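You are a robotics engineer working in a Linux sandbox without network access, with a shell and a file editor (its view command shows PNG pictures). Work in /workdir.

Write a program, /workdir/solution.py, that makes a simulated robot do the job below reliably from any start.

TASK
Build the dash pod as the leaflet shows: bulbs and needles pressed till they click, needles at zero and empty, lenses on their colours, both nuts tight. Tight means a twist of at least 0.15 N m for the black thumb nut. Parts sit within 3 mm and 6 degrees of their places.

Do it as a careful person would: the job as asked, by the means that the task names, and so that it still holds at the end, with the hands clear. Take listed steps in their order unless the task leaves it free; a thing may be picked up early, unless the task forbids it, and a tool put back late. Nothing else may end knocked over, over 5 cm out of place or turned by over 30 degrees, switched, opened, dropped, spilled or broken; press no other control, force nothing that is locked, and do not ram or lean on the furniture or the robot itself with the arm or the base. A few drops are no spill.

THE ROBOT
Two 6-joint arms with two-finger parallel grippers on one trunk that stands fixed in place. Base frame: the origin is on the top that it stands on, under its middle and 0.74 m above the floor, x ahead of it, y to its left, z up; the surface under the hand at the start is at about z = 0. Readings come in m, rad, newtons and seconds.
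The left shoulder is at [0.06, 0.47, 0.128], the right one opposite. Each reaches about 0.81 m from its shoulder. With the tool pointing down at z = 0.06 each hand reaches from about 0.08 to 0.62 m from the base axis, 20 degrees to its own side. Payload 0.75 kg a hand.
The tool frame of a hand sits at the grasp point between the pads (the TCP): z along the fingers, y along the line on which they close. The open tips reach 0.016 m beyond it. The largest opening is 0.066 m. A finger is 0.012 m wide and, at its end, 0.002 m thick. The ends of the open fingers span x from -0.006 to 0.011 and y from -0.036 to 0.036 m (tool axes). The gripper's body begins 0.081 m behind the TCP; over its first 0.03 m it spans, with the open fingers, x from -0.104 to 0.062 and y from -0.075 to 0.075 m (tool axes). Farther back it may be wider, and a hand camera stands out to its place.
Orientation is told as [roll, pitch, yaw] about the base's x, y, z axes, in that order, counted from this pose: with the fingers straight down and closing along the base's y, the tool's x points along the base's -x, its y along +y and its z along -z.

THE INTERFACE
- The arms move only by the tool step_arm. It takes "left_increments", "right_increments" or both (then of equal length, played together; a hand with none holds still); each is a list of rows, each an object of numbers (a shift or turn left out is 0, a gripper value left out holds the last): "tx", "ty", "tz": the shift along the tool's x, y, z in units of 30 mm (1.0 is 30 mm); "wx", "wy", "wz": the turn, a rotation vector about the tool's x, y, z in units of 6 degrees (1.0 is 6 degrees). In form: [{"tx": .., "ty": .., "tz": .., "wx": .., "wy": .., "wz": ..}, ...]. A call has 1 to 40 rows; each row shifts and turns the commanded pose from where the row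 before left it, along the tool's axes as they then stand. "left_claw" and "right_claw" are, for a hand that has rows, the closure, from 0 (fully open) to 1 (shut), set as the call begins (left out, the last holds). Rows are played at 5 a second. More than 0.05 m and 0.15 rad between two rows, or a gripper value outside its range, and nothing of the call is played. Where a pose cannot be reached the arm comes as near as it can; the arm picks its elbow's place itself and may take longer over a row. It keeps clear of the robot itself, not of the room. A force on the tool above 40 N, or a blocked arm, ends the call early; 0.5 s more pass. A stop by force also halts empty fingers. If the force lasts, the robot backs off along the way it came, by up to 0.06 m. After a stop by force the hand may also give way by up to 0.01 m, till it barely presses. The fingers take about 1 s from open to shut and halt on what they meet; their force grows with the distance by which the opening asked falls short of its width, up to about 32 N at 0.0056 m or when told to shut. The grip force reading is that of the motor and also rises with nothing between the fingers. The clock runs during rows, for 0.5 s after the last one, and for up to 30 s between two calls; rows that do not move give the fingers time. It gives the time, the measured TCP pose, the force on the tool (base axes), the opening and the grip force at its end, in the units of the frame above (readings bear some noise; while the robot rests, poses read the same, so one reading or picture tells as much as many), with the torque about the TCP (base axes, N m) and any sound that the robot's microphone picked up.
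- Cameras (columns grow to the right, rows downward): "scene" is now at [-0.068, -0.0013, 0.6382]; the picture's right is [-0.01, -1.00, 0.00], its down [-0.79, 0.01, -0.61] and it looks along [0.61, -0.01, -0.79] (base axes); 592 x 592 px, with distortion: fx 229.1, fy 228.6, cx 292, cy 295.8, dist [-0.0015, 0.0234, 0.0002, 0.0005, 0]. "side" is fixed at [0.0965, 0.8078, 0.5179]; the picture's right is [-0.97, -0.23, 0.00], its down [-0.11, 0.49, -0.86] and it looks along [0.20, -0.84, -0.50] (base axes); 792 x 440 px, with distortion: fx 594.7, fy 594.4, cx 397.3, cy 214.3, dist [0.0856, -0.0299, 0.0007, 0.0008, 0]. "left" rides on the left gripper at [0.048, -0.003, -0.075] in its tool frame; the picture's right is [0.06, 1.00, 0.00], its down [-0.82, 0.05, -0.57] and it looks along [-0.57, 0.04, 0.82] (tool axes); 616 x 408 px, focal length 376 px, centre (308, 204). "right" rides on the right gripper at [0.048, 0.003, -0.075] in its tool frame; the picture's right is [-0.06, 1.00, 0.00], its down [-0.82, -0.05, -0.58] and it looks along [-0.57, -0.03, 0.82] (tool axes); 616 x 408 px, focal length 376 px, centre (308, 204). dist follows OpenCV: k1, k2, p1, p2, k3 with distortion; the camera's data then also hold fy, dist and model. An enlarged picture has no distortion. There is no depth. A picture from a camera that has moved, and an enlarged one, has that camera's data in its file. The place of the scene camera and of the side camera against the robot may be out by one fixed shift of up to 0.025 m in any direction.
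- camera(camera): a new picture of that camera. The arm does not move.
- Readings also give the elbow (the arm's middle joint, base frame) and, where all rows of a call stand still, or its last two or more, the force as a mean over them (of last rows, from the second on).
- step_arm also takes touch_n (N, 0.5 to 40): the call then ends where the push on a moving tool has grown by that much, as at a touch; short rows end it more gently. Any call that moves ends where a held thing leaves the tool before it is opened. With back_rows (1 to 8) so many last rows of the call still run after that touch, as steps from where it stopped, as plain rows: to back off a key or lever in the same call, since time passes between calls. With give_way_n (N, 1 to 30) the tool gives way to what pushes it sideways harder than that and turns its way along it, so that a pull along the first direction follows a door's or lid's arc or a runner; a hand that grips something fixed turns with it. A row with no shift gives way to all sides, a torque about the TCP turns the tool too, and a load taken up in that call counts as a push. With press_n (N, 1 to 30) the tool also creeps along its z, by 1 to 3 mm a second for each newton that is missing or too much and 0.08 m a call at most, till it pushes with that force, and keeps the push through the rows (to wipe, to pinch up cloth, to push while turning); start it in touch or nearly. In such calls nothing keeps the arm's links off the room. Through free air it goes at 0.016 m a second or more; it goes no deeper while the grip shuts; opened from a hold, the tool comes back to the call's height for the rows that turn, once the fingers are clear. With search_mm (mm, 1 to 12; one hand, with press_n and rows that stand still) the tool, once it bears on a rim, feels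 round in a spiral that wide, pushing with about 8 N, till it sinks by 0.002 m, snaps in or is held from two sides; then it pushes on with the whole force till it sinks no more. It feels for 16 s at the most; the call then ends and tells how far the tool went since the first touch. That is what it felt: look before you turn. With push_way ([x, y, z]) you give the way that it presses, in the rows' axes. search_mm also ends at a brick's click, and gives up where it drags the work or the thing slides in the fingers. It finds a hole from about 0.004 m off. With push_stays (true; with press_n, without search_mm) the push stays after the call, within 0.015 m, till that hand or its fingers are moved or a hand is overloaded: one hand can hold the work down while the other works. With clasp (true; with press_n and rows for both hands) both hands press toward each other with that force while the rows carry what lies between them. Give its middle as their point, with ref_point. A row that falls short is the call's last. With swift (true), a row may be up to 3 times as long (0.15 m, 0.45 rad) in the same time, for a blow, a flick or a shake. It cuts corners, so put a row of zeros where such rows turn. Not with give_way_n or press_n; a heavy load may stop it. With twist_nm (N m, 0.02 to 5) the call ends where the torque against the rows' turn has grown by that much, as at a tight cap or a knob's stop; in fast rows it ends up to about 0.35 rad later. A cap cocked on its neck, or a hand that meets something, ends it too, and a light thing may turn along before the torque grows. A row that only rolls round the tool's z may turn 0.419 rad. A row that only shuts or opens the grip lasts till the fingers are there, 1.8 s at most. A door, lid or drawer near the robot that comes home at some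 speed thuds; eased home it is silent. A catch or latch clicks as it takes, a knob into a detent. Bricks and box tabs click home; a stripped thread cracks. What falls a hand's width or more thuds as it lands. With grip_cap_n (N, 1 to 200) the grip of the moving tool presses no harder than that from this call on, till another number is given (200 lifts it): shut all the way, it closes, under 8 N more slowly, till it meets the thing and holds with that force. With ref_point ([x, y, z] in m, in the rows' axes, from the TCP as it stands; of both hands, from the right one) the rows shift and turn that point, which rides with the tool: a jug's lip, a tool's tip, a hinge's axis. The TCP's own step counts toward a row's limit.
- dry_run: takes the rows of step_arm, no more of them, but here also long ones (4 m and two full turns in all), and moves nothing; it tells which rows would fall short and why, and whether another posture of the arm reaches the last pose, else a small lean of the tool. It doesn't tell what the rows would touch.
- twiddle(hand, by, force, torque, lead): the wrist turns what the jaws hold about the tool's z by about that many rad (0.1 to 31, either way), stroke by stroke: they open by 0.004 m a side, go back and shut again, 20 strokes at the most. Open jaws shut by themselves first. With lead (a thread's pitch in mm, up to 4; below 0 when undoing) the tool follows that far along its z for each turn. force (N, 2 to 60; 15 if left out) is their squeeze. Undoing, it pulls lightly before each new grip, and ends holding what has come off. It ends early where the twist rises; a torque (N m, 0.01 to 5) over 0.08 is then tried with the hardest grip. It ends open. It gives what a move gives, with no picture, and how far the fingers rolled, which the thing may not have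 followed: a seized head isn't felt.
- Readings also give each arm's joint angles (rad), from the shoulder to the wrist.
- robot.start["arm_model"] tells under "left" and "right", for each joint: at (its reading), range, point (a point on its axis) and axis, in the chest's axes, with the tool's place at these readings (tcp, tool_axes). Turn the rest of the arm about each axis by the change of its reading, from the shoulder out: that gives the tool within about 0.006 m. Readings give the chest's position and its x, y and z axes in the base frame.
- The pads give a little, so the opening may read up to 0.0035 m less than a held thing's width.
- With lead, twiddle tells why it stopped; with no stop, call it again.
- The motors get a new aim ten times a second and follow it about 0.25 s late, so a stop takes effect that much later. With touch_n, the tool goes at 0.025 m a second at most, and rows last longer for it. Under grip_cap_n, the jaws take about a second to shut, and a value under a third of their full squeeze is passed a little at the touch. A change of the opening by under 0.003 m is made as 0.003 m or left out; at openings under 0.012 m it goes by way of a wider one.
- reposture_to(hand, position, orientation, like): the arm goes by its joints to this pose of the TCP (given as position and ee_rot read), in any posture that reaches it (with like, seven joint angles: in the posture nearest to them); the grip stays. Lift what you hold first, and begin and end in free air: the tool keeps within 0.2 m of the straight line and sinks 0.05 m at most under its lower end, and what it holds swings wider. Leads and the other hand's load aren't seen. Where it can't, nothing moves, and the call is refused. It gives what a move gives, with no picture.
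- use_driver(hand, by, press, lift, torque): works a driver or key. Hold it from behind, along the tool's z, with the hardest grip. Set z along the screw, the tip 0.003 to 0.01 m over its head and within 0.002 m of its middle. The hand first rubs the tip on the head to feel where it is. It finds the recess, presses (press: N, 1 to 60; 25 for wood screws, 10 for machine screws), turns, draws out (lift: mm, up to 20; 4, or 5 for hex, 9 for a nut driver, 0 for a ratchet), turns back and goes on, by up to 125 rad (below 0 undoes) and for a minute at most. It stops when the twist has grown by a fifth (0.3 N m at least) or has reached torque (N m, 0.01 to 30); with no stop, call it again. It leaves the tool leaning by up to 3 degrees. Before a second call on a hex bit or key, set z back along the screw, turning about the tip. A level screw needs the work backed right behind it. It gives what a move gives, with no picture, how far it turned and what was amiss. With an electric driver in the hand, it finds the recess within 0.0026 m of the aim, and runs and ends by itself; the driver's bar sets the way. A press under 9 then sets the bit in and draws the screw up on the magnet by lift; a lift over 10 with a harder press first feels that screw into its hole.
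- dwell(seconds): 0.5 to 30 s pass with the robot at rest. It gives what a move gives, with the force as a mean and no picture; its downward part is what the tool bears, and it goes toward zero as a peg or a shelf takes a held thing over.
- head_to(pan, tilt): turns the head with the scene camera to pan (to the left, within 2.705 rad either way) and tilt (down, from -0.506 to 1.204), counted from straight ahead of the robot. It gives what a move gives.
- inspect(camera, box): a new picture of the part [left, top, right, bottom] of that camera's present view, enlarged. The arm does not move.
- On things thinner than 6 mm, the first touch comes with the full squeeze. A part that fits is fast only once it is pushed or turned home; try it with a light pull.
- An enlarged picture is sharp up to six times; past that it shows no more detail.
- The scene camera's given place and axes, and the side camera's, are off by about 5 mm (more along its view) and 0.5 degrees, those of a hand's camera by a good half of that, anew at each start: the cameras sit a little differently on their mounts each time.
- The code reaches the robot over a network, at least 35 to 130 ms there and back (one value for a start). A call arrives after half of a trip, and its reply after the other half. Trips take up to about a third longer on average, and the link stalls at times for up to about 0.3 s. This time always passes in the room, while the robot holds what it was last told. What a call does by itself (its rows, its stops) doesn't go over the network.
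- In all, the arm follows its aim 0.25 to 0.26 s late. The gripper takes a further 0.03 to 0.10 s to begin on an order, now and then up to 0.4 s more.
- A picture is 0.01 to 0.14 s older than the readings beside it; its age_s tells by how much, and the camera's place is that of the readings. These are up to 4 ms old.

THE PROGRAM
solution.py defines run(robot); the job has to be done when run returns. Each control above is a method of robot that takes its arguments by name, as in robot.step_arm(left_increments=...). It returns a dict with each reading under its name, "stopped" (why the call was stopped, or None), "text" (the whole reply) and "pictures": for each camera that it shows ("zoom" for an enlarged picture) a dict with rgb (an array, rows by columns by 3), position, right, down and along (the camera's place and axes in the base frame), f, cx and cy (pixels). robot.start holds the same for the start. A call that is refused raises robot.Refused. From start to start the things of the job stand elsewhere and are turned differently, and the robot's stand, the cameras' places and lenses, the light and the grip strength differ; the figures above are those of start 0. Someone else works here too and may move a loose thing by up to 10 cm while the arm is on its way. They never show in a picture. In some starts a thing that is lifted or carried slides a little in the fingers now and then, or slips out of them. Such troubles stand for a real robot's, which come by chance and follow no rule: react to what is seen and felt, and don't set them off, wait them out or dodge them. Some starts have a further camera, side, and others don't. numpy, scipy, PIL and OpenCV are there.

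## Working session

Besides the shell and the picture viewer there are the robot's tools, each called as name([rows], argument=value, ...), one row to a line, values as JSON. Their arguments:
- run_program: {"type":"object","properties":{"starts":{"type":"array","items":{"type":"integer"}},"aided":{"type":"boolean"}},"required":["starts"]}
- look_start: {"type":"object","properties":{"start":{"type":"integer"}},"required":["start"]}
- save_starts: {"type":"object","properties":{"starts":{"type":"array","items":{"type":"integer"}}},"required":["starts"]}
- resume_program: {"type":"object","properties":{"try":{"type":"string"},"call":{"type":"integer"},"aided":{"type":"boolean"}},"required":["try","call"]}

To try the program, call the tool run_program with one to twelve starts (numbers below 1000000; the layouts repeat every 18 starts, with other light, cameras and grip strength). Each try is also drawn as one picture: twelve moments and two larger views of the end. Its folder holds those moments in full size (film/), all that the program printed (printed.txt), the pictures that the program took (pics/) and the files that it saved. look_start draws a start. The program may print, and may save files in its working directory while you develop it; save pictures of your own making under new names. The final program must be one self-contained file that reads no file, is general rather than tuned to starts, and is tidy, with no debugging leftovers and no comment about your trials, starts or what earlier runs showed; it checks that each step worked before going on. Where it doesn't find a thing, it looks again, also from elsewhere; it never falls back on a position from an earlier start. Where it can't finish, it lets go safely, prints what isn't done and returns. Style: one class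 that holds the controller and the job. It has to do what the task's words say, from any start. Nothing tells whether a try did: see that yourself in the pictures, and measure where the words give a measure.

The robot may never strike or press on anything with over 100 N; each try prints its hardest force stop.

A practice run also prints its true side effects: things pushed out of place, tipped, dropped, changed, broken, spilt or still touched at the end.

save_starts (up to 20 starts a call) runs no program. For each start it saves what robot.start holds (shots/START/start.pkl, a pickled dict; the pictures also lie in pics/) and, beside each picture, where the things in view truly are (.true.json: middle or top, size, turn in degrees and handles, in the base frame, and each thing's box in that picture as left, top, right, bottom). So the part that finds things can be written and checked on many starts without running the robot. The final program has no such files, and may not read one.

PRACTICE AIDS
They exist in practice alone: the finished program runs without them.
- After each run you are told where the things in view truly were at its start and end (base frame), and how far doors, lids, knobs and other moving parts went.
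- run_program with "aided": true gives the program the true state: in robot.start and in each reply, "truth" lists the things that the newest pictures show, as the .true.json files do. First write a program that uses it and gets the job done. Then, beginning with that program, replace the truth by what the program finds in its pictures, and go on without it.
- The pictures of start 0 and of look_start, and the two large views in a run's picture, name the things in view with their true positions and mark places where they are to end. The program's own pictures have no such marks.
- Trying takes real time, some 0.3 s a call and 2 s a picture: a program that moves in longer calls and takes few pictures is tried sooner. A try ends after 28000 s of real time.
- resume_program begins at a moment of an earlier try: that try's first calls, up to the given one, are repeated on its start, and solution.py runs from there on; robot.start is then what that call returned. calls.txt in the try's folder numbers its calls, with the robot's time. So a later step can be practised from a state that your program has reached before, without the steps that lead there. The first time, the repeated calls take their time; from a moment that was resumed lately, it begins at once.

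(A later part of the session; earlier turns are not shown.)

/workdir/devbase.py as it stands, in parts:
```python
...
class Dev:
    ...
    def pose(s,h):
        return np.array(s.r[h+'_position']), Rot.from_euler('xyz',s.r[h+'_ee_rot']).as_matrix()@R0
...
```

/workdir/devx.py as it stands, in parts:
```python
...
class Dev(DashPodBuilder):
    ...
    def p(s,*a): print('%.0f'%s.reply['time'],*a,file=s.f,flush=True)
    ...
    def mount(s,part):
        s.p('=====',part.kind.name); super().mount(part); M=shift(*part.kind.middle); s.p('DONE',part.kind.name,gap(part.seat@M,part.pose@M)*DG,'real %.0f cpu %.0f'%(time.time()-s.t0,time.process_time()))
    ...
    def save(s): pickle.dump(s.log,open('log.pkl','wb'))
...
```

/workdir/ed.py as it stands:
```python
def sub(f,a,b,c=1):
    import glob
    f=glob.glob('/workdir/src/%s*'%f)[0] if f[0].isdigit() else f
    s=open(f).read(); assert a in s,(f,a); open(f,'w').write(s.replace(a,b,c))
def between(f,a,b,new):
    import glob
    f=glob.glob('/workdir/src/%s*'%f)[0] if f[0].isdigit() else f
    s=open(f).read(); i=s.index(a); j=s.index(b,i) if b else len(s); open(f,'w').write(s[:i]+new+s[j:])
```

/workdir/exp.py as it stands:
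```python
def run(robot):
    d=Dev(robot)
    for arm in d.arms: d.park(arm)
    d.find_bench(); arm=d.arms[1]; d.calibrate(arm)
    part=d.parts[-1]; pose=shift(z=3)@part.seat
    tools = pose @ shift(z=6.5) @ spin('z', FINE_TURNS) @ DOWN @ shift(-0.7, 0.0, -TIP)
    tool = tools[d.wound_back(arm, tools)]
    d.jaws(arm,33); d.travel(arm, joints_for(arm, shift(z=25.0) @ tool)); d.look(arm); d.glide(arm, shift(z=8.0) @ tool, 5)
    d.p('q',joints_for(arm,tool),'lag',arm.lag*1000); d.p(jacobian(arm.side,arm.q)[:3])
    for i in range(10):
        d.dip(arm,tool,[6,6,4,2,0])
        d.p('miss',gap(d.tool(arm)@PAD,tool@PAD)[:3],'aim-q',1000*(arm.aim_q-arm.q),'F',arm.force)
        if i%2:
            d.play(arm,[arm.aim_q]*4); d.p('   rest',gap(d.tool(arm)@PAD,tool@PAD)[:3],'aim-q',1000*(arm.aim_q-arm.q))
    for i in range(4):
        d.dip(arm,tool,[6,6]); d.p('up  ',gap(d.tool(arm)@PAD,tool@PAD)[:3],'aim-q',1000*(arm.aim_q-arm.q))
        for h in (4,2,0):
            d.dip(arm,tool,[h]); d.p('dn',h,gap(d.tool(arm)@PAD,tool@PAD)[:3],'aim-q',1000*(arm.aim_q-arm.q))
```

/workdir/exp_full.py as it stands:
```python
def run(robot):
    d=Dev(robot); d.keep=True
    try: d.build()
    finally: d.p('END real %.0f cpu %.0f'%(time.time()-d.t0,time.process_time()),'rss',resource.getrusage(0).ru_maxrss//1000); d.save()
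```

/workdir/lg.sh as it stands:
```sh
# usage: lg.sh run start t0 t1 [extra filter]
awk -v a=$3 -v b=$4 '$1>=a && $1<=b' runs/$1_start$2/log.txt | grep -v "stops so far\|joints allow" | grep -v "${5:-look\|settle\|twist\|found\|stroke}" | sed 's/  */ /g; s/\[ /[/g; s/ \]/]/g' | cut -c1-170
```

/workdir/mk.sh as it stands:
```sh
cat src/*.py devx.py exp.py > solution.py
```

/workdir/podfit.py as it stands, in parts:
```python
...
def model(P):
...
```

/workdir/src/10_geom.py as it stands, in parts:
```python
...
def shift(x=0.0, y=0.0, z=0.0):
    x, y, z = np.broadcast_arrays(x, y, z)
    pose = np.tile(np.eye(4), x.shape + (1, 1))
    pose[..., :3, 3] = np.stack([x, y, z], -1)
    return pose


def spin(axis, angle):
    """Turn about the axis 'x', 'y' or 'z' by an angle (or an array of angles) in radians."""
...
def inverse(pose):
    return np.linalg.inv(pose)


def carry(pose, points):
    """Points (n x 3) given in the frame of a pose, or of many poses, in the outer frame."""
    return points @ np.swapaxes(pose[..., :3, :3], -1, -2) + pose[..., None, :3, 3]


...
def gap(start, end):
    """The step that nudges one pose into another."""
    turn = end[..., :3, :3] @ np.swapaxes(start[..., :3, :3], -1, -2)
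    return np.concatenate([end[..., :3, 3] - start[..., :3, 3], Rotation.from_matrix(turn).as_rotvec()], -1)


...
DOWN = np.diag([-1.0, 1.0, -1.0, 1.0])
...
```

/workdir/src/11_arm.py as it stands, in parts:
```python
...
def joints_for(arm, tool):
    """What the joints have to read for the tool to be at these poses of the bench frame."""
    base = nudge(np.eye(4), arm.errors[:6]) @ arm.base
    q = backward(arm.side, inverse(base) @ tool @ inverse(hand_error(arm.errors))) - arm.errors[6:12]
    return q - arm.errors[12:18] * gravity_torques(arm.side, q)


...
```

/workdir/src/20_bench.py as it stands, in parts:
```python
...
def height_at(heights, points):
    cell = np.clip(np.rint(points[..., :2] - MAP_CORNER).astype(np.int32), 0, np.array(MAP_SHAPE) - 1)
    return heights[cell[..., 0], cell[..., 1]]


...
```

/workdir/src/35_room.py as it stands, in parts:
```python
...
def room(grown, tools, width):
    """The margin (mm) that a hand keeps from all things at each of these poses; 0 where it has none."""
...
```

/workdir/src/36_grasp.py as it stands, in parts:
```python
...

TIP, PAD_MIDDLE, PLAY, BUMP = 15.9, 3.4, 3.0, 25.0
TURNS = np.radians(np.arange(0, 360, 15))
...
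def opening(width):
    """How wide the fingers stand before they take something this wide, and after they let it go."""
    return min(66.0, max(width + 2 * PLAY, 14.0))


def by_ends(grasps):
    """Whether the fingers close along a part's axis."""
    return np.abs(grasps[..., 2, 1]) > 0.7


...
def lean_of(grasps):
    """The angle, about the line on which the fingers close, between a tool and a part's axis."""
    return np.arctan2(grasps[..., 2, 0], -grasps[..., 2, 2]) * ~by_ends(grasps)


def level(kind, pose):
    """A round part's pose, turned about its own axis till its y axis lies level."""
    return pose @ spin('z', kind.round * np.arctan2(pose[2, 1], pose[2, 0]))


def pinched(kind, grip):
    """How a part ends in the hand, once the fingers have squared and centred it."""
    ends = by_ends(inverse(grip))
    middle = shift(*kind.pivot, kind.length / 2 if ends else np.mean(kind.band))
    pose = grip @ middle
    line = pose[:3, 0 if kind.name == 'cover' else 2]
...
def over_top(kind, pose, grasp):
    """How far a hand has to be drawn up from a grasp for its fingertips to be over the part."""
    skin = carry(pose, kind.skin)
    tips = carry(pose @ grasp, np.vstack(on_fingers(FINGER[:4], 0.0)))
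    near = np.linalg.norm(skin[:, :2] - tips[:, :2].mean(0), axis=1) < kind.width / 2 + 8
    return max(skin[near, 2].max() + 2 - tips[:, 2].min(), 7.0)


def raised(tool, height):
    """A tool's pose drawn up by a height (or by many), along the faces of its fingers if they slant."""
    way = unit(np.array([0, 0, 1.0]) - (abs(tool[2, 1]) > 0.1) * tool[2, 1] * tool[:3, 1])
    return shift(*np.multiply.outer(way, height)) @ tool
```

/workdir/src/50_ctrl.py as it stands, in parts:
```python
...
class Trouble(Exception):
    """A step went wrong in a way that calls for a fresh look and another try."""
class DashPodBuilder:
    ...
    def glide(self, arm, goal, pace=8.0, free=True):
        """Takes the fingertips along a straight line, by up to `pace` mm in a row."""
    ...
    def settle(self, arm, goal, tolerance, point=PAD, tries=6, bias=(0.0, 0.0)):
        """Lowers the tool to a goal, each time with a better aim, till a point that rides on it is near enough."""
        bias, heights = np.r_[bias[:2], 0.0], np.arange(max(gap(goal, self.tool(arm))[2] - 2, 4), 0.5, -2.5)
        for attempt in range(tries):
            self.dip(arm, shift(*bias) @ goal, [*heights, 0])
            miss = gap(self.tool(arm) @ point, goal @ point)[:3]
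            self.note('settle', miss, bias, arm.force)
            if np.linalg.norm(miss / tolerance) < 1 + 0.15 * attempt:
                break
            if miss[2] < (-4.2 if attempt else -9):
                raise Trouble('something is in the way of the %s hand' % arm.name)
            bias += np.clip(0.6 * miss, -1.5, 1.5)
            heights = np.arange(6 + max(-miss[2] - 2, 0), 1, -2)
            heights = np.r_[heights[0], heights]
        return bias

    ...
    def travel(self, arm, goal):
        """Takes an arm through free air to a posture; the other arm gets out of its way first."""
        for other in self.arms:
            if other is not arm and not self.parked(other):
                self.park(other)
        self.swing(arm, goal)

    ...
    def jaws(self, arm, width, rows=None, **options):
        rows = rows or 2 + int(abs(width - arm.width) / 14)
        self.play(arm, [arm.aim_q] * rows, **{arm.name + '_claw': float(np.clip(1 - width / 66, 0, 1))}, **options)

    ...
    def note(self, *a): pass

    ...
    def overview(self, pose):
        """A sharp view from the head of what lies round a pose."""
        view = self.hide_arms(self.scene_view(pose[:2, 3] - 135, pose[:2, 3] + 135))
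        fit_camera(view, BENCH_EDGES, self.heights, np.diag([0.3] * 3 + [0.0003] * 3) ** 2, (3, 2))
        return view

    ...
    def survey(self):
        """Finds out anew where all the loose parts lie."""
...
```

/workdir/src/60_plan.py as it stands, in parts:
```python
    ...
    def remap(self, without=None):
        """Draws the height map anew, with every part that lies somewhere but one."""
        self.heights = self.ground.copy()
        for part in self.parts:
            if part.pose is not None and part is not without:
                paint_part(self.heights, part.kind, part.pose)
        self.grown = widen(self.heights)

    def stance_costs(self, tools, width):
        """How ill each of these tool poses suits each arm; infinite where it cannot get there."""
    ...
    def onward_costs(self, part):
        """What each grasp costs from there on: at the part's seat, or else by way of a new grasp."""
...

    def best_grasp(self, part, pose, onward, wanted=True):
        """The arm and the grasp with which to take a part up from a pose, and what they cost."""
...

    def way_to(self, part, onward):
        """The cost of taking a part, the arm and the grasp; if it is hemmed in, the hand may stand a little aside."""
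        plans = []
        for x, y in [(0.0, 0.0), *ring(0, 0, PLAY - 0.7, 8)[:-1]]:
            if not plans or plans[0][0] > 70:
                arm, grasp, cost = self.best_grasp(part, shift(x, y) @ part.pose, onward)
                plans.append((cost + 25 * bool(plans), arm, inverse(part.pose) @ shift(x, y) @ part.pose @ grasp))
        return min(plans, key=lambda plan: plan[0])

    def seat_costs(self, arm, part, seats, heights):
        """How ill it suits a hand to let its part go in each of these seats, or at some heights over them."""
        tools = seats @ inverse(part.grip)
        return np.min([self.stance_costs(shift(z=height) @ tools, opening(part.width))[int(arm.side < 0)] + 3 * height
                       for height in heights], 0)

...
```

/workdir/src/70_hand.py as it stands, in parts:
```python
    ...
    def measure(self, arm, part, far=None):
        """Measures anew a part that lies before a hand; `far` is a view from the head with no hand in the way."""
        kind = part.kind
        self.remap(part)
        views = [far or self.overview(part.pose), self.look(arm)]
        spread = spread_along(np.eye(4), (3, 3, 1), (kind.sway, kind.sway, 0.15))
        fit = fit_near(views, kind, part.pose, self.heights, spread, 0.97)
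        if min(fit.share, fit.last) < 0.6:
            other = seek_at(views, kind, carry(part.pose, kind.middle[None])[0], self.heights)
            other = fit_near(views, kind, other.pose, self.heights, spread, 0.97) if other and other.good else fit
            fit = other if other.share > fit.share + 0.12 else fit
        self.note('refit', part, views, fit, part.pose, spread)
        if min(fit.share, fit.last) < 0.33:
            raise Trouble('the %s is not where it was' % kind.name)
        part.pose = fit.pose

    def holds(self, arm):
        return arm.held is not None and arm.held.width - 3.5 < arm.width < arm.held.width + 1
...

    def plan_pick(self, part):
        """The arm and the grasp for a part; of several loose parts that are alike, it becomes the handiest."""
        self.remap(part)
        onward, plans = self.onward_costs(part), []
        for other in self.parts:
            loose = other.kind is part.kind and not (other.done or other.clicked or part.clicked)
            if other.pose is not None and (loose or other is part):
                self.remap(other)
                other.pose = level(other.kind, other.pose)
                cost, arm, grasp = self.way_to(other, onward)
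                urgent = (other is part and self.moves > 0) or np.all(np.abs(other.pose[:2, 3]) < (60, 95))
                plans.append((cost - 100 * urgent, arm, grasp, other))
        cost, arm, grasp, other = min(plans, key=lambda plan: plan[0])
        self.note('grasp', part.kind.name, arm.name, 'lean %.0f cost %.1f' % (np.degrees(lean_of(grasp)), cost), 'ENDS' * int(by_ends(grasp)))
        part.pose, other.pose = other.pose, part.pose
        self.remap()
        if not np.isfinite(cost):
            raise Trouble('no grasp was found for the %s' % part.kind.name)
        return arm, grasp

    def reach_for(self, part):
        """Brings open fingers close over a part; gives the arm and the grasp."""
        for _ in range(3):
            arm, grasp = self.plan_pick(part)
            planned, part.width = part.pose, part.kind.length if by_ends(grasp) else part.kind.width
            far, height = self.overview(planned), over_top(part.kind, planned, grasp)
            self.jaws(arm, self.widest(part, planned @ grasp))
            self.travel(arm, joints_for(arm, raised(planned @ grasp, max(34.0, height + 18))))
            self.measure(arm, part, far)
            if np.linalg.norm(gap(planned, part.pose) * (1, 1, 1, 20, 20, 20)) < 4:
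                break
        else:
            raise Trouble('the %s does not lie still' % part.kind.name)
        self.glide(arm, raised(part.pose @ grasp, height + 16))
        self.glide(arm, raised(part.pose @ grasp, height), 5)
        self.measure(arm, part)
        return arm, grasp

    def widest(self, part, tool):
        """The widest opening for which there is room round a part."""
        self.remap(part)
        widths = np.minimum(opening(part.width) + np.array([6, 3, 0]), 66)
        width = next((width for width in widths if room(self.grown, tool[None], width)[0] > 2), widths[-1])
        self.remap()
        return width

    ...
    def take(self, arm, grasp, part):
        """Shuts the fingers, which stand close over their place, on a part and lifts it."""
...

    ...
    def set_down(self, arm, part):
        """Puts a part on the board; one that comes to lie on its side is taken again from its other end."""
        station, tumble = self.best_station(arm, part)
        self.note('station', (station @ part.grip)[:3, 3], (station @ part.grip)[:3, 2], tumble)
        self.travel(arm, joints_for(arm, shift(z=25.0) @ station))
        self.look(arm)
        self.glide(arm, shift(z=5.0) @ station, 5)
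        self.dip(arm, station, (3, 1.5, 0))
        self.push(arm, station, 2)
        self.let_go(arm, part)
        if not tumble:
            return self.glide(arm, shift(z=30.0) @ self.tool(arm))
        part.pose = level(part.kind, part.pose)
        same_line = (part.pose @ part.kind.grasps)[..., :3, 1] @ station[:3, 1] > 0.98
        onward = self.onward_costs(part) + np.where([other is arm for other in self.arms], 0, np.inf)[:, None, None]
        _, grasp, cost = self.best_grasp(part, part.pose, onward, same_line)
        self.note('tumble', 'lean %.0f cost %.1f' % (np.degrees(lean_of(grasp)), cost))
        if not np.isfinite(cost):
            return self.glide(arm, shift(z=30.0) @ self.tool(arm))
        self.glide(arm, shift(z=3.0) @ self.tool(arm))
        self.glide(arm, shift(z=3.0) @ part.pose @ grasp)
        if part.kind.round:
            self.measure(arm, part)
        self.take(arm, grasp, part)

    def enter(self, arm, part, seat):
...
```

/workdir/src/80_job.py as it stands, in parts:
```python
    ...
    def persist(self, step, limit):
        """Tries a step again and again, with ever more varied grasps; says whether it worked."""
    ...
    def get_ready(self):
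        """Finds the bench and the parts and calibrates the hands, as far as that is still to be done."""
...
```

```bash
cd /workdir && grep -h "settle" runs/03[12]*/log.txt | sed 's/[][]/ /g' | awk '$5>-1{print $11}' | python -c "
import sys,numpy as np; f=np.array([float(x) for x in sys.stdin]); print(len(f),np.percentile(f,[5,50,80,90,95,99]))"
cat > t.py <<'EOF'
from ed import *
sub('50',"""            if miss[2] < (-4.2 if attempt else -9):
                raise Trouble('something is in the way of the %s hand' % arm.name)
            bias += np.clip(0.6 * miss, -1.5, 1.5)
""","""            resting = arm.force[2] > 7
            if resting and miss[2] < (-4.2 if attempt else -9):
                raise Trouble('something is in the way of the %s hand' % arm.name)
            bias += np.clip(0.6 * miss, (-1.5, -1.5, -1.5 + 1.2 * resting), 1.5)
""")
between('60',"    def way_to(","    def seat_costs(",'''    def best_rake(self, part, width):
        """The arm, and where its hand goes down, for one finger to draw a part into the open along the tool's -y."""
        skin = carry(part.pose, part.kind.skin)
        low, high = skin.min(0), skin.max(0)
        x, y, turn = self.dice.uniform((*low[:2] - 6, 0), (*high[:2] + 6, 2 * np.pi), (6000, 3)).T
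        tools = shift(x, y, low[2] + 4) @ spin('z', turn) @ DOWN @ shift(-PAD_MIDDLE, -width / 2, -TIP)
        swept = np.abs(carry(inverse(tools), skin) - (PAD_MIDDLE, width / 2 - 4, 0)) < (4, 4, TIP - 1)
        tools = tools[swept.all(2).sum(1) > 2]
        self.remap()
        costs = 3 * self.stance_costs(tools, width)
        self.remap(part)
        drawn = skin - RAKE * tools[:, None, :3, 1]
        costs += 20 * (height_at(self.grown[8], drawn) > low[2] + 2).mean(1) + 20 * (height_at(self.heights, drawn) < low[2] - 3).mean(1)
        costs += np.where(room(self.grown, tools @ shift(y=-RAKE), width) > 0, 0, np.inf)
        self.remap()
        if not np.isfinite(costs).any():
            raise Trouble('no finger can get at the %s' % part.kind.name)
        side, best = np.unravel_index(costs.argmin(), costs.shape)
        return self.arms[side], tools[best]

''')
sub('36',"TIP, PAD_MIDDLE, PLAY, BUMP = 15.9, 3.4, 3.0, 25.0","TIP, PAD_MIDDLE, PLAY, RAKE, BUMP = 15.9, 3.4, 3.0, 18.0, 25.0")
sub('36','''def level(kind, pose):
    """A round part's pose, turned about its own axis till its y axis lies level."""
    return pose @ spin('z', kind.round * np.arctan2(pose[2, 1], pose[2, 0]))
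''','''def level(kind, pose):
    """A round part's pose, turned about its own axis till its y axis lies level."""
    return pose @ spin('z', kind.round * np.arctan2(pose[2, 1], pose[2, 0]))


def turned_like(kind, pose, model):
    """A round part's pose, turned about its own axis to be as near as it can to another."""
    turn = pose[:3, :3].T @ model[:3, :3]
    return pose @ spin('z', kind.round * np.arctan2(turn[1, 0] - turn[0, 1], turn[0, 0] + turn[1, 1]))
''')
sub('70','''        """Measures anew a part that lies before a hand; `far` is a view from the head with no hand in the way."""
        kind = part.kind
''','''        """Measures anew a part that lies before a hand, and tells by how much it was off (mm).

        `far` is a view from the head with no hand in the way.
        """
        kind, before = part.kind, part.pose
''')
sub('70','''            raise Trouble('the %s is not where it was' % kind.name)
        part.pose = fit.pose
''','''            raise Trouble('the %s is not where it was' % kind.name)
        part.pose = turned_like(kind, fit.pose, before)
        return np.linalg.norm(gap(before, part.pose) * (1, 1, 1, 20, 20, 20))
''')
between('70',"    def plan_pick(","    def widest(",'''    def plan_pick(self, part):
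        """The arm, the grasp and their cost for a part; of several loose parts that are alike, it becomes the handiest."""
        self.remap(part)
        onward, plans = self.onward_costs(part), []
        for other in self.parts:
            loose = other.kind is part.kind and not (other.done or other.clicked or part.clicked)
            if other.pose is not None and (loose or other is part):
                self.remap(other)
                other.pose = level(other.kind, other.pose)
                arm, grasp, cost = self.best_grasp(other, other.pose, onward)
                urgent = (other is part and self.moves > 0) or np.all(np.abs(other.pose[:2, 3]) < (60, 95))
                plans.append((cost - 100 * urgent, arm, grasp, other))
        cost, arm, grasp, other = min(plans, key=lambda plan: plan[0])
        self.note('grasp', part.kind.name, arm.name, 'lean %.0f cost %.1f' % (np.degrees(lean_of(grasp)), cost), 'ENDS' * int(by_ends(grasp)))
        part.pose, other.pose = other.pose, part.pose
        self.remap()
        return arm, grasp, cost

    def rake(self, part):
        """Draws a part that no grasp can get at into the open with one finger, and looks where it has gone."""
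        width, before = min(66.0, opening(part.kind.width) + 10), part.pose
        arm, tool = self.best_rake(part, width)
        self.note('rake', arm.name, (tool @ shift(PAD_MIDDLE, width / 2, TIP))[:3, 3], -tool[:3, 1])
        far, height = self.overview(before), over_top(part.kind, before, inverse(before) @ tool) + 2
        self.jaws(arm, width)
        self.travel(arm, joints_for(arm, raised(tool, height + 25)))
        if self.measure(arm, part, far) < 6:
            tool = shift(*gap(before, part.pose)[:2]) @ tool
            self.glide(arm, raised(tool, height + 4), 5)
            bias = self.settle(arm, raised(tool, height), (0.8, 0.8, 4), tries=4)
            self.settle(arm, tool, (1.5, 1.5, 1.0), tries=3, bias=bias)
            self.glide(arm, tool @ shift(y=-RAKE), 3, free=False)
            self.glide(arm, raised(self.tool(arm), 35.0), 5, free=False)
        self.survey()
        if part.pose is None:
            raise Trouble('the %s has rolled out of sight' % part.kind.name)

    def reach_for(self, part):
        """Brings open fingers close over a part; gives the arm and the grasp."""
        for _ in range(4):
            arm, grasp, cost = self.plan_pick(part)
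            if not np.isfinite(cost):
                self.rake(part)
                continue
            part.width = part.kind.length if by_ends(grasp) else part.kind.width
            far, height = self.overview(part.pose), over_top(part.kind, part.pose, grasp)
            self.jaws(arm, self.widest(part, part.pose @ grasp))
            self.travel(arm, joints_for(arm, raised(part.pose @ grasp, max(34.0, height + 18))))
            if self.measure(arm, part, far) < 4:
                self.glide(arm, raised(part.pose @ grasp, height + 16))
                self.glide(arm, raised(part.pose @ grasp, height), 5)
                if self.measure(arm, part) < 8:
                    return arm, grasp
                self.glide(arm, raised(self.tool(arm), 25.0))
                self.remap()
        raise Trouble('the hand does not get to the %s' % part.kind.name)

''')
sub('70','''        if part.kind.round:
            self.measure(arm, part)
        self.take(arm, grasp, part)
''','''        if part.kind.round and self.measure(arm, part) > 9:
            return self.glide(arm, raised(self.tool(arm), 30.0))
        self.take(arm, grasp, part)
''')
EOF
python t.py; cp exp_full.py exp.py; sh mk.sh; cat ft.py | head -40; sed -n 1,58p src/10_geom.py
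```

```text
820 [0.7   3.1   3.7   4.    4.505 7.581]
from pn import *
import sys
ims=[]
for s in [int(a) for a in sys.argv[1:]] or STARTS:
    v,tr,b=pano(s); R=ref(s); v.white=floor_colour(v); t0=time.time()
    L=find_leaflet(v); H=surroundings(b,L); hide_fixtures(v,b,L); cover_up(v,prism(box(-59,78,-113,113),12,40),1); cover_up(v,prism(box(-132, -112, -61, 61), 12, 12.5),1)
    parts=parts_list(); kinds={p.kind.name:p.kind for p in parts}; msg=[]
    for n in sorted(kinds,key=lambda n:-kinds[n].size):
        k=kinds[n]; c=sum(p.kind is k for p in parts); t1=time.time(); fits=seek(v,k,H,c); M=shift(*k.middle)
        if len(fits)<c: print('  MISSING',s,n)
        for f in fits:
            r=min((r for r in R if r[0]==n),key=lambda r:np.linalg.norm(gap(r[1]@M,f.pose@M)[:3])); d=gap(r[1]@M,f.pose@M)
            ang=np.degrees(np.arccos(np.clip(r[1][:3,2]@f.pose[:3,2],-1,1))) if k.round else np.degrees(np.linalg.norm(d[3:]))
            bad=np.linalg.norm(d[:3])>(1.5 if r[3]%90==0 else 7) or ang>5
            if bad or f.share+f.colour<1.05: print(' ',s,n,'BAD' if bad else '',d[:3],'%.0f deg share %.2f (%.2f) colour %.2f'%(ang,f.share,r[2],f.colour),'tilt',r[3],'%.0f'%np.degrees(np.arccos(f.pose[2,2])))
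            if bad: im=overlay(v,k,f.pose,H,200); cv2.putText(im,'%d %s'%(s,n),(3,14),0,.5,(0,0,255),1); ims.append(im)
        for f in fits: hide_part(v,k,f.pose)
        msg.append('%s %.1f'%(n[:6],time.time()-t1))
    print(s,'%.1fs'%(time.time()-t0),L[:2,3],*(msg if s==18 else []))
if ims: cv2.imwrite('tmp/a.png',np.vstack([np.hstack((ims+[ims[0]*0]*7)[i:i+7]) for i in range(0,len(ims),7)]))
"""Builds the dash pod: five bulbs, four lenses, two gauges, two needles, the cover and two nuts.

Lengths are in mm. Poses are 4 x 4 matrices in the bench frame, whose origin lies on the table
under the middle of the board. Both arms and all cameras are tied to that frame by fitting the
edges of the board and the pod to their pictures.
"""
from types import SimpleNamespace as Record

import cv2
import numpy as np
from scipy.spatial import ConvexHull
from scipy.spatial.transform import Rotation

cv2.setNumThreads(1)


# ---------------------------------------------------------------- geometry

def shift(x=0.0, y=0.0, z=0.0):
    x, y, z = np.broadcast_arrays(x, y, z)
    pose = np.tile(np.eye(4), x.shape + (1, 1))
    pose[..., :3, 3] = np.stack([x, y, z], -1)
    return pose


def spin(axis, angle):
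    """Turn about the axis 'x', 'y' or 'z' by an angle (or an array of angles) in radians."""
    i, j = {'x': (1, 2), 'y': (2, 0), 'z': (0, 1)}[axis]
    pose = np.tile(np.eye(4), np.shape(angle) + (1, 1))
    pose[..., i, i] = pose[..., j, j] = np.cos(angle)
    pose[..., j, i] = np.sin(angle)
    pose[..., i, j] = -np.sin(angle)
    return pose


def frame(rotation, position):
    pose = np.eye(4)
    pose[:3, :3], pose[:3, 3] = rotation, position
    return pose


def inverse(pose):
    return np.linalg.inv(pose)


def carry(pose, points):
    """Points (n x 3) given in the frame of a pose, or of many poses, in the outer frame."""
    return points @ np.swapaxes(pose[..., :3, :3], -1, -2) + pose[..., None, :3, 3]


def nudge(pose, step):
    """Shifts a pose by step[:3] and turns it about its own origin by step[3:], in outer axes."""
    return frame(Rotation.from_rotvec(step[3:]).as_matrix() @ pose[:3, :3], pose[:3, 3] + step[:3])


def gap(start, end):
    """The step that nudges one pose into another."""
    turn = end[..., :3, :3] @ np.swapaxes(start[..., :3, :3], -1, -2)
```

```bash
cd /workdir && cat > exp.py <<'EOF'
def run(robot):
    d=Dev(robot); d.keep=True
    try:
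        d.get_ready()
        bulbs=d.parts[:5]; p=min(bulbs,key=lambda p:p.pose[2,3]); p.pose,bulbs[0].pose=bulbs[0].pose,p.pose
        for b in bulbs[1:]: b.done=True
        d.persist(lambda:d.mount(bulbs[0]),3)
    finally: d.p('END real %.0f cpu %.0f'%(time.time()-d.t0,time.process_time()),'rss',resource.getrusage(0).ru_maxrss//1000); d.save()
EOF
sh mk.sh
```

```text
(no output)
```

run_program(starts=[57,75], aided=true)

```text
start 57: the program ran to its end; ended at 288 s after 165 calls; force stops 0; side effects: none; picture: runs/034_start57/film.png
truly, at the start (base frame, m): green lamp lens middle [0.345, 0.353, 0.027], turned -5.0 degrees; blue lamp lens middle [0.311, 0.24, 0.027], turned 27.0 degrees; red lamp lens middle [0.307, 0.466, 0.01], turned 2.0 degrees; orange lamp lens middle [0.315, 0.302, 0.027], turned -90.0 degrees; speedometer middle [0.41, 0.283, 0.027], turned -90.0 degrees; fuel gauge middle [0.403, 0.436, 0.027], turned -60.0 degrees; dash pod cover middle [0.447, -0.243, 0.031], turned 4.0 degrees; dash bulb middle [0.256, 0.428, 0.018], turned -86.0 degrees; dash bulb middle [0.201, 0.314, 0.006], turned -154.0 degrees; dash bulb middle [0.215, 0.265, 0.018], turned 45.0 degrees; dash bulb middle [0.25, 0.275, 0.025], turned -90.0 degrees; dash bulb middle [0.224, 0.207, 0.018], turned -23.0 degrees; long needle middle [0.171, 0.017, 0.005], turned -56.0 degrees; short needle middle [0.255, -0.069, 0.017], turned -150.0 degrees; black thumb nut middle [0.255, -0.205, 0.019], turned 11.0 degrees; black thumb nut middle [0.309, -0.183, 0.019], turned -175.0 degrees
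truly, at the end (base frame, m): green lamp lens middle [0.345, 0.353, 0.027], turned -5.0 degrees; blue lamp lens middle [0.311, 0.24, 0.027], turned 27.0 degrees; red lamp lens middle [0.307, 0.466, 0.01], turned 2.0 degrees; orange lamp lens middle [0.315, 0.302, 0.027], turned -90.0 degrees; speedometer middle [0.41, 0.283, 0.027], turned -90.0 degrees; fuel gauge middle [0.403, 0.436, 0.027], turned -60.0 degrees; dash pod cover middle [0.447, -0.243, 0.031], turned 4.0 degrees; dash bulb middle [0.256, 0.428, 0.018], turned -86.0 degrees; dash bulb middle [0.323, 0.039, 0.039], turned -45.0 degrees; dash bulb middle [0.215, 0.265, 0.018], turned 45.0 degrees; dash bulb middle [0.25, 0.275, 0.025], turned -90.0 degrees; dash bulb middle [0.224, 0.207, 0.018], turned -23.0 degrees; long needle middle [0.171, 0.017, 0.005], turned -56.0 degrees; short needle middle [0.255, -0.069, 0.017], turned -150.0 degrees; black thumb nut middle [0.255, -0.205, 0.019], turned 11.0 degrees; black thumb nut middle [0.309, -0.183, 0.019], turned -175.0 degrees

start 75: the program ran to its end; ended at 275 s after 159 calls; force stops 0; side effects: none; picture: runs/034_start75/film.png
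truly, at the start (base frame, m): green lamp lens middle [0.345, 0.353, 0.027], turned -5.0 degrees; blue lamp lens middle [0.311, 0.24, 0.027], turned 27.0 degrees; red lamp lens middle [0.307, 0.466, 0.01], turned 2.0 degrees; orange lamp lens middle [0.315, 0.302, 0.027], turned -90.0 degrees; speedometer middle [0.41, 0.283, 0.027], turned -90.0 degrees; fuel gauge middle [0.403, 0.436, 0.027], turned -60.0 degrees; dash pod cover middle [0.447, -0.243, 0.031], turned 4.0 degrees; dash bulb middle [0.256, 0.428, 0.018], turned -86.0 degrees; dash bulb middle [0.201, 0.314, 0.006], turned -154.0 degrees; dash bulb middle [0.215, 0.265, 0.018], turned 45.0 degrees; dash bulb middle [0.25, 0.275, 0.025], turned -90.0 degrees; dash bulb middle [0.224, 0.207, 0.018], turned -23.0 degrees; long needle middle [0.171, 0.017, 0.005], turned -56.0 degrees; short needle middle [0.255, -0.069, 0.017], turned -150.0 degrees; black thumb nut middle [0.255, -0.205, 0.019], turned 11.0 degrees; black thumb nut middle [0.309, -0.183, 0.019], turned -175.0 degrees
truly, at the end (base frame, m): green lamp lens middle [0.345, 0.353, 0.027], turned -5.0 degrees; blue lamp lens middle [0.311, 0.24, 0.027], turned 27.0 degrees; red lamp lens middle [0.307, 0.466, 0.01], turned 2.0 degrees; orange lamp lens middle [0.315, 0.302, 0.027], turned -90.0 degrees; speedometer middle [0.41, 0.283, 0.027], turned -90.0 degrees; fuel gauge middle [0.403, 0.436, 0.027], turned -60.0 degrees; dash pod cover middle [0.447, -0.243, 0.031], turned 4.0 degrees; dash bulb middle [0.256, 0.428, 0.018], turned -86.0 degrees; dash bulb middle [0.323, 0.039, 0.039], turned -30.0 degrees; dash bulb middle [0.215, 0.265, 0.018], turned 45.0 degrees; dash bulb middle [0.25, 0.275, 0.025], turned -90.0 degrees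; dash bulb middle [0.224, 0.207, 0.018], turned -23.0 degrees; long needle middle [0.171, 0.017, 0.005], turned -56.0 degrees; short needle middle [0.255, -0.069, 0.017], turned -150.0 degrees; black thumb nut middle [0.255, -0.205, 0.019], turned 11.0 degrees; black thumb nut middle [0.309, -0.183, 0.019], turned -175.0 degrees
```

```bash
cd /workdir && for s in 57 75; do sh lg.sh 034 $s 110 400 "look\|found #[0-9]* [^b]" | head -32; done
```

```text
112 ===== bulb
112 grasp bulb left lean 0 cost inf 
112 rake left [-152.03 240.69 4.25] [-0.47 -0.88 -0.]
126 refit #17 bulb s0.80 l0.82 c0.83 [215, 154] moved [0.1 0.1 -0. -0.1 -0.1 -0.2] at [-143.3 213.3 5.9] err [0.3 0.2 0.1] tilt 89/90 yaw -64/-154.0
130 settle [-0.14 0.86 -1.26] [0. 0. 0.] [0.8 -1. 2.9]
132 settle [-0.31 -0.56 -0.59] [-0.09 0.51 -0.76] [-0.2 0.1 3.7]
134 settle [0.65 -0.04 0.54] [-0.09 0.51 0.] [1.4 -2.2 1.6]
142 found #24 blue lens [-38.91 150.08 27.1] lean 0 share 0.91 col 0.88
142 found #26 bulb [-150.99 214.24 6.11] lean 90 share 0.83 col 0.79
142 grasp bulb left lean -90 cost 44.6 
159 refit #30 bulb s0.83 l0.79 c0.79 [204, 206] moved [0.2 0.1 -0.3 1.5 1.3 0.2] at [-142. 205.9 5.4] err [0.2 0.4 -0.2] tilt 88/90 yaw -49/-134.0
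162 refit #31 bulb s0.69 l0.69 c0.61 [0, 206] moved [-0. -0.1 -0. -0.1 -0.1 -0.1] at [-142. 205.8 5.4] err [0.2 0.3 -0.2] tilt 88/90 yaw -44/-134.0
165 settle [-0.52 -1.13 -0.37] [0.42 -0.26 0.] [-0.7 -0.4 2.4]
167 settle [-0.74 1.77 -0.86] [0.1 -0.94 -0.22] [0.1 -0.3 3.2]
169 settle [-1.51 0.81 0.51] [-0.34 0.13 -0.74] [-0.2 -1.5 3.]
171 settle [-0.25 0.18 -0.74] [-1.24 0.61 -0.44] [0.3 -1.2 3.3]
173 settle [0.72 -0.73 -0.77] [-1.24 0.61 0.] [-0.1 -1.3 3.7]
176 settle [0.27 -0.14 -0.24] [-0.81 0.18 -0.46] [0.8 -1.3 2.6]
178 closed [0.16 0.36 0.05 0.1 -0.44 0.33] w 10.4 F [-0.41 0. 5.57]
180 grip #32 bulb s0.68 l0.68 c0.22 [0, 157] moved [0. -0.6 0.5 -1.5 -2.8 -1.9] at [-141.9 205.5 36.7] err [0.5 -0.8 0.4] tilt 92/90 yaw 159/-136.0
180 station [-83.02 64.28 17.84] [-0.92 -0.39 0.] True
192 tumble lean -52 cost 5.7
196 refit #33 bulb s0.76 l0.76 c0.74 [0, 154] moved [-1.4 1.2 -0.2 -1. 1. -0.1] at [-82.1 64.6 18.6] err [-0.3 -0.1 0.8] tilt 89/90 yaw 55/-68.0
199 settle [-0.22 -1.81 1.16] [0. 0. 0.] [-2.1 -4.6 4.4]
201 settle [-2.08 -1.28 -2.75] [-0.13 -1.09 0.69] [-0.8 -1.2 3.4]
204 settle [0. -0.32 -1.07] [-1.38 -1.86 -0.81] [0.2 -1.9 2.7]
206 settle [1.35 -0.68 0.29] [-1.38 -2.05 -1.45] [-0.5 0.5 2.6]
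208 closed [-1.43 0.17 -0.56 0.61 -0.2 0.34] w 10.2 F [-0.45 -1.32 4.24]
210 grip #34 bulb s0.87 l0.87 c0.84 [0, 105] moved [0.1 -0. -0. 0.1 -0.2 -0.1] at [-83.6 68.1 45.5] err [-0.8 -0.7 0.6] tilt 89/90 yaw -16/-68.0
215 grip #35 bulb s0.52 l0.82 c0.55 [61, 105] moved [0. -0. 0.1 -0.1 -0. -0.] at [-25.4 -50.7 55.2] err [0.5 0.2 0.4] tilt 1/1 yaw 30/-44.0
217 grip #36 bulb s0.52 l0.76 c0.50 [55, 105] moved [0.1 -0. 0. 0. -0.2 -0.] at [-25.1 -50.1 42.5] err [0.7 0.8 0.7] tilt 1/2 yaw 30/-45.0
219 settle [-0.1 -1.31 -0.56] [0. 0. 0.] [1.2 -0.7 1.6]
113 ===== bulb
113 grasp bulb left lean 0 cost inf 
113 rake left [-151.96 240.79 4.27] [-0.47 -0.88 -0.]
126 refit #17 bulb s0.83 l0.82 c0.83 [210, 154] moved [-0. -0. -0. 0. 0. -0.2] at [-143.3 213.3 6.] err [0.2 0.2 0.1] tilt 90/90 yaw -63/-154.0
131 settle [-0.02 0.06 0.73] [0. 0. 0.] [-0.8 0.1 3.6]
133 settle [-0.48 0.8 -0.41] [0. 0. 0.] [0.1 -0.3 3.7]
141 found #24 blue lens [-38.9 150.06 27.08] lean 0 share 0.93 col 0.85
141 found #26 bulb [-151.05 213.93 6.11] lean 90 share 0.82 col 0.83
141 grasp bulb left lean -90 cost 44.6 
157 refit #30 bulb s0.86 l0.84 c0.80 [177, 207] moved [0.3 0.2 -0.6 0.6 0.7 -0.2] at [-141.9 205.7 5.4] err [0.3 0.1 -0.5] tilt 89/90 yaw -39/-133.0
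161 refit #31 bulb s0.79 l0.79 c0.61 [0, 199] moved [0.1 -0. -0. -0. -0. -0.] at [-141.8 205.7 5.4] err [0.4 0.1 -0.5] tilt 89/90 yaw -44/-133.0
163 settle [-0.53 0.57 -0.78] [0. 0. 0.] [0. -1.1 4.4]
166 settle [-0.67 0.12 -0.7] [-0.32 0.34 -0.47] [0.1 -1.3 4.5]
168 closed [0.74 -0.02 0.31 -0.06 -0.12 0.21] w 10.3 F [-1.11 -0.24 5.]
170 grip #32 bulb s0.79 l0.79 c0.28 [0, 153] moved [-0.1 0.1 0. -0.6 -0.7 -0.2] at [-140.9 206.8 38.3] err [0.3 0.2 0.2] tilt 91/91 yaw 117/-133.0
170 station [-84.3 64.25 17.84] [-0.91 -0.4 0.] True
182 tumble lean -52 cost 5.7
186 refit #33 bulb s0.86 l0.86 c0.74 [0, 156] moved [-0.6 1.3 -0.2 -0.2 1.3 0.2] at [-83.8 66.4 18.3] err [0.1 -0.6 0.5] tilt 89/90 yaw 8/-66.0
188 settle [-1.3 -0.54 -0.09] [0. 0. 0.] [-0.4 -1.3 3.4]
191 settle [-0.22 -0.85 0.19] [-0.78 -0.32 -0.05] [-0.8 0.1 2.7]
193 closed [0.18 0.9 -0.64 0.46 -0.17 -0.1] w 10.1 F [-0.31 1.51 3.03]
195 grip #34 bulb s0.91 l0.91 c0.87 [0, 97] moved [0.1 0. -0. 0.4 -0.9 -0.] at [-85.1 69.3 47.1] err [-0.2 0.2 1.2] tilt 90/90 yaw -28/-66.0
200 grip #35 bulb s0.66 l0.87 c0.42 [48, 97] moved [-0. -0.1 0. 0.1 -0.1 0.] at [-24.5 -51.9 57.7] err [0.4 0.1 -0.1] tilt 1/1 yaw 45/-29.0
203 grip #36 bulb s0.70 l0.78 c0.35 [48, 97] moved [-0. -0.1 -0. 0.1 -0. 0.] at [-25.9 -51.1 41.8] err [0.1 -0.2 1.] tilt 0/1 yaw 45/-29.0
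205 settle [-1.19 -0.39 2.13] [0. 0. 0.] [-4.5 3.1 1.9]
208 settle [0.25 0.19 -0.63] [-0.71 -0.24 1.28] [1.7 -0.1 3.3]
210 peck [-0.66 0.37 -5.98 -0.2 0.15 -0.05] [-0.71 -0.24 1.28] [0. 0. 0.] [-1.2 3.2 6.4]
212 grip #37 bulb s0.84 l0.79 c0.22 [44, 98] moved [-0.1 -0.1 -0. -0. 0. 0.] at [-27.6 -51.4 37.9] err [0.4 0.5 0.1] tilt 1/1 yaw 45/-29.0
215 peck [-0.41 0.17 -5.97 -0.17 0.19 -0.08] [-1.11 -0.01 1.28] [0. 0. 0.] [-0.1 1.8 6.7]
217 grip #38 bulb s0.76 l0.77 c0.22 [50, 98] moved [-0.1 -0.1 -0. 0.1 -0.1 0.] at [-28. -51.6 37.6] err [0.1 0.3 -0.2] tilt 1/1 yaw 45/-29.0
220 peck [-0.04 -0.44 -2.64 -0.22 0.34 0.07] [-1.35 0.09 1.28] [0. 0. 0.] [0.2 0. 3.4]
223 pushed 3 [0.64 0.33 1.36 0.05 -0.04 -0.28] w 10.1 F [-0.9 1.4 8.4]
```

```bash
cd /workdir && cp exp_full.py exp.py && sh mk.sh && cp -r src tmp/src_035 && df -h . | tail -1 && du -sh runs
```

```text
/dev/vda        252G  5.4G   76G   7% /
3.8G	runs
```

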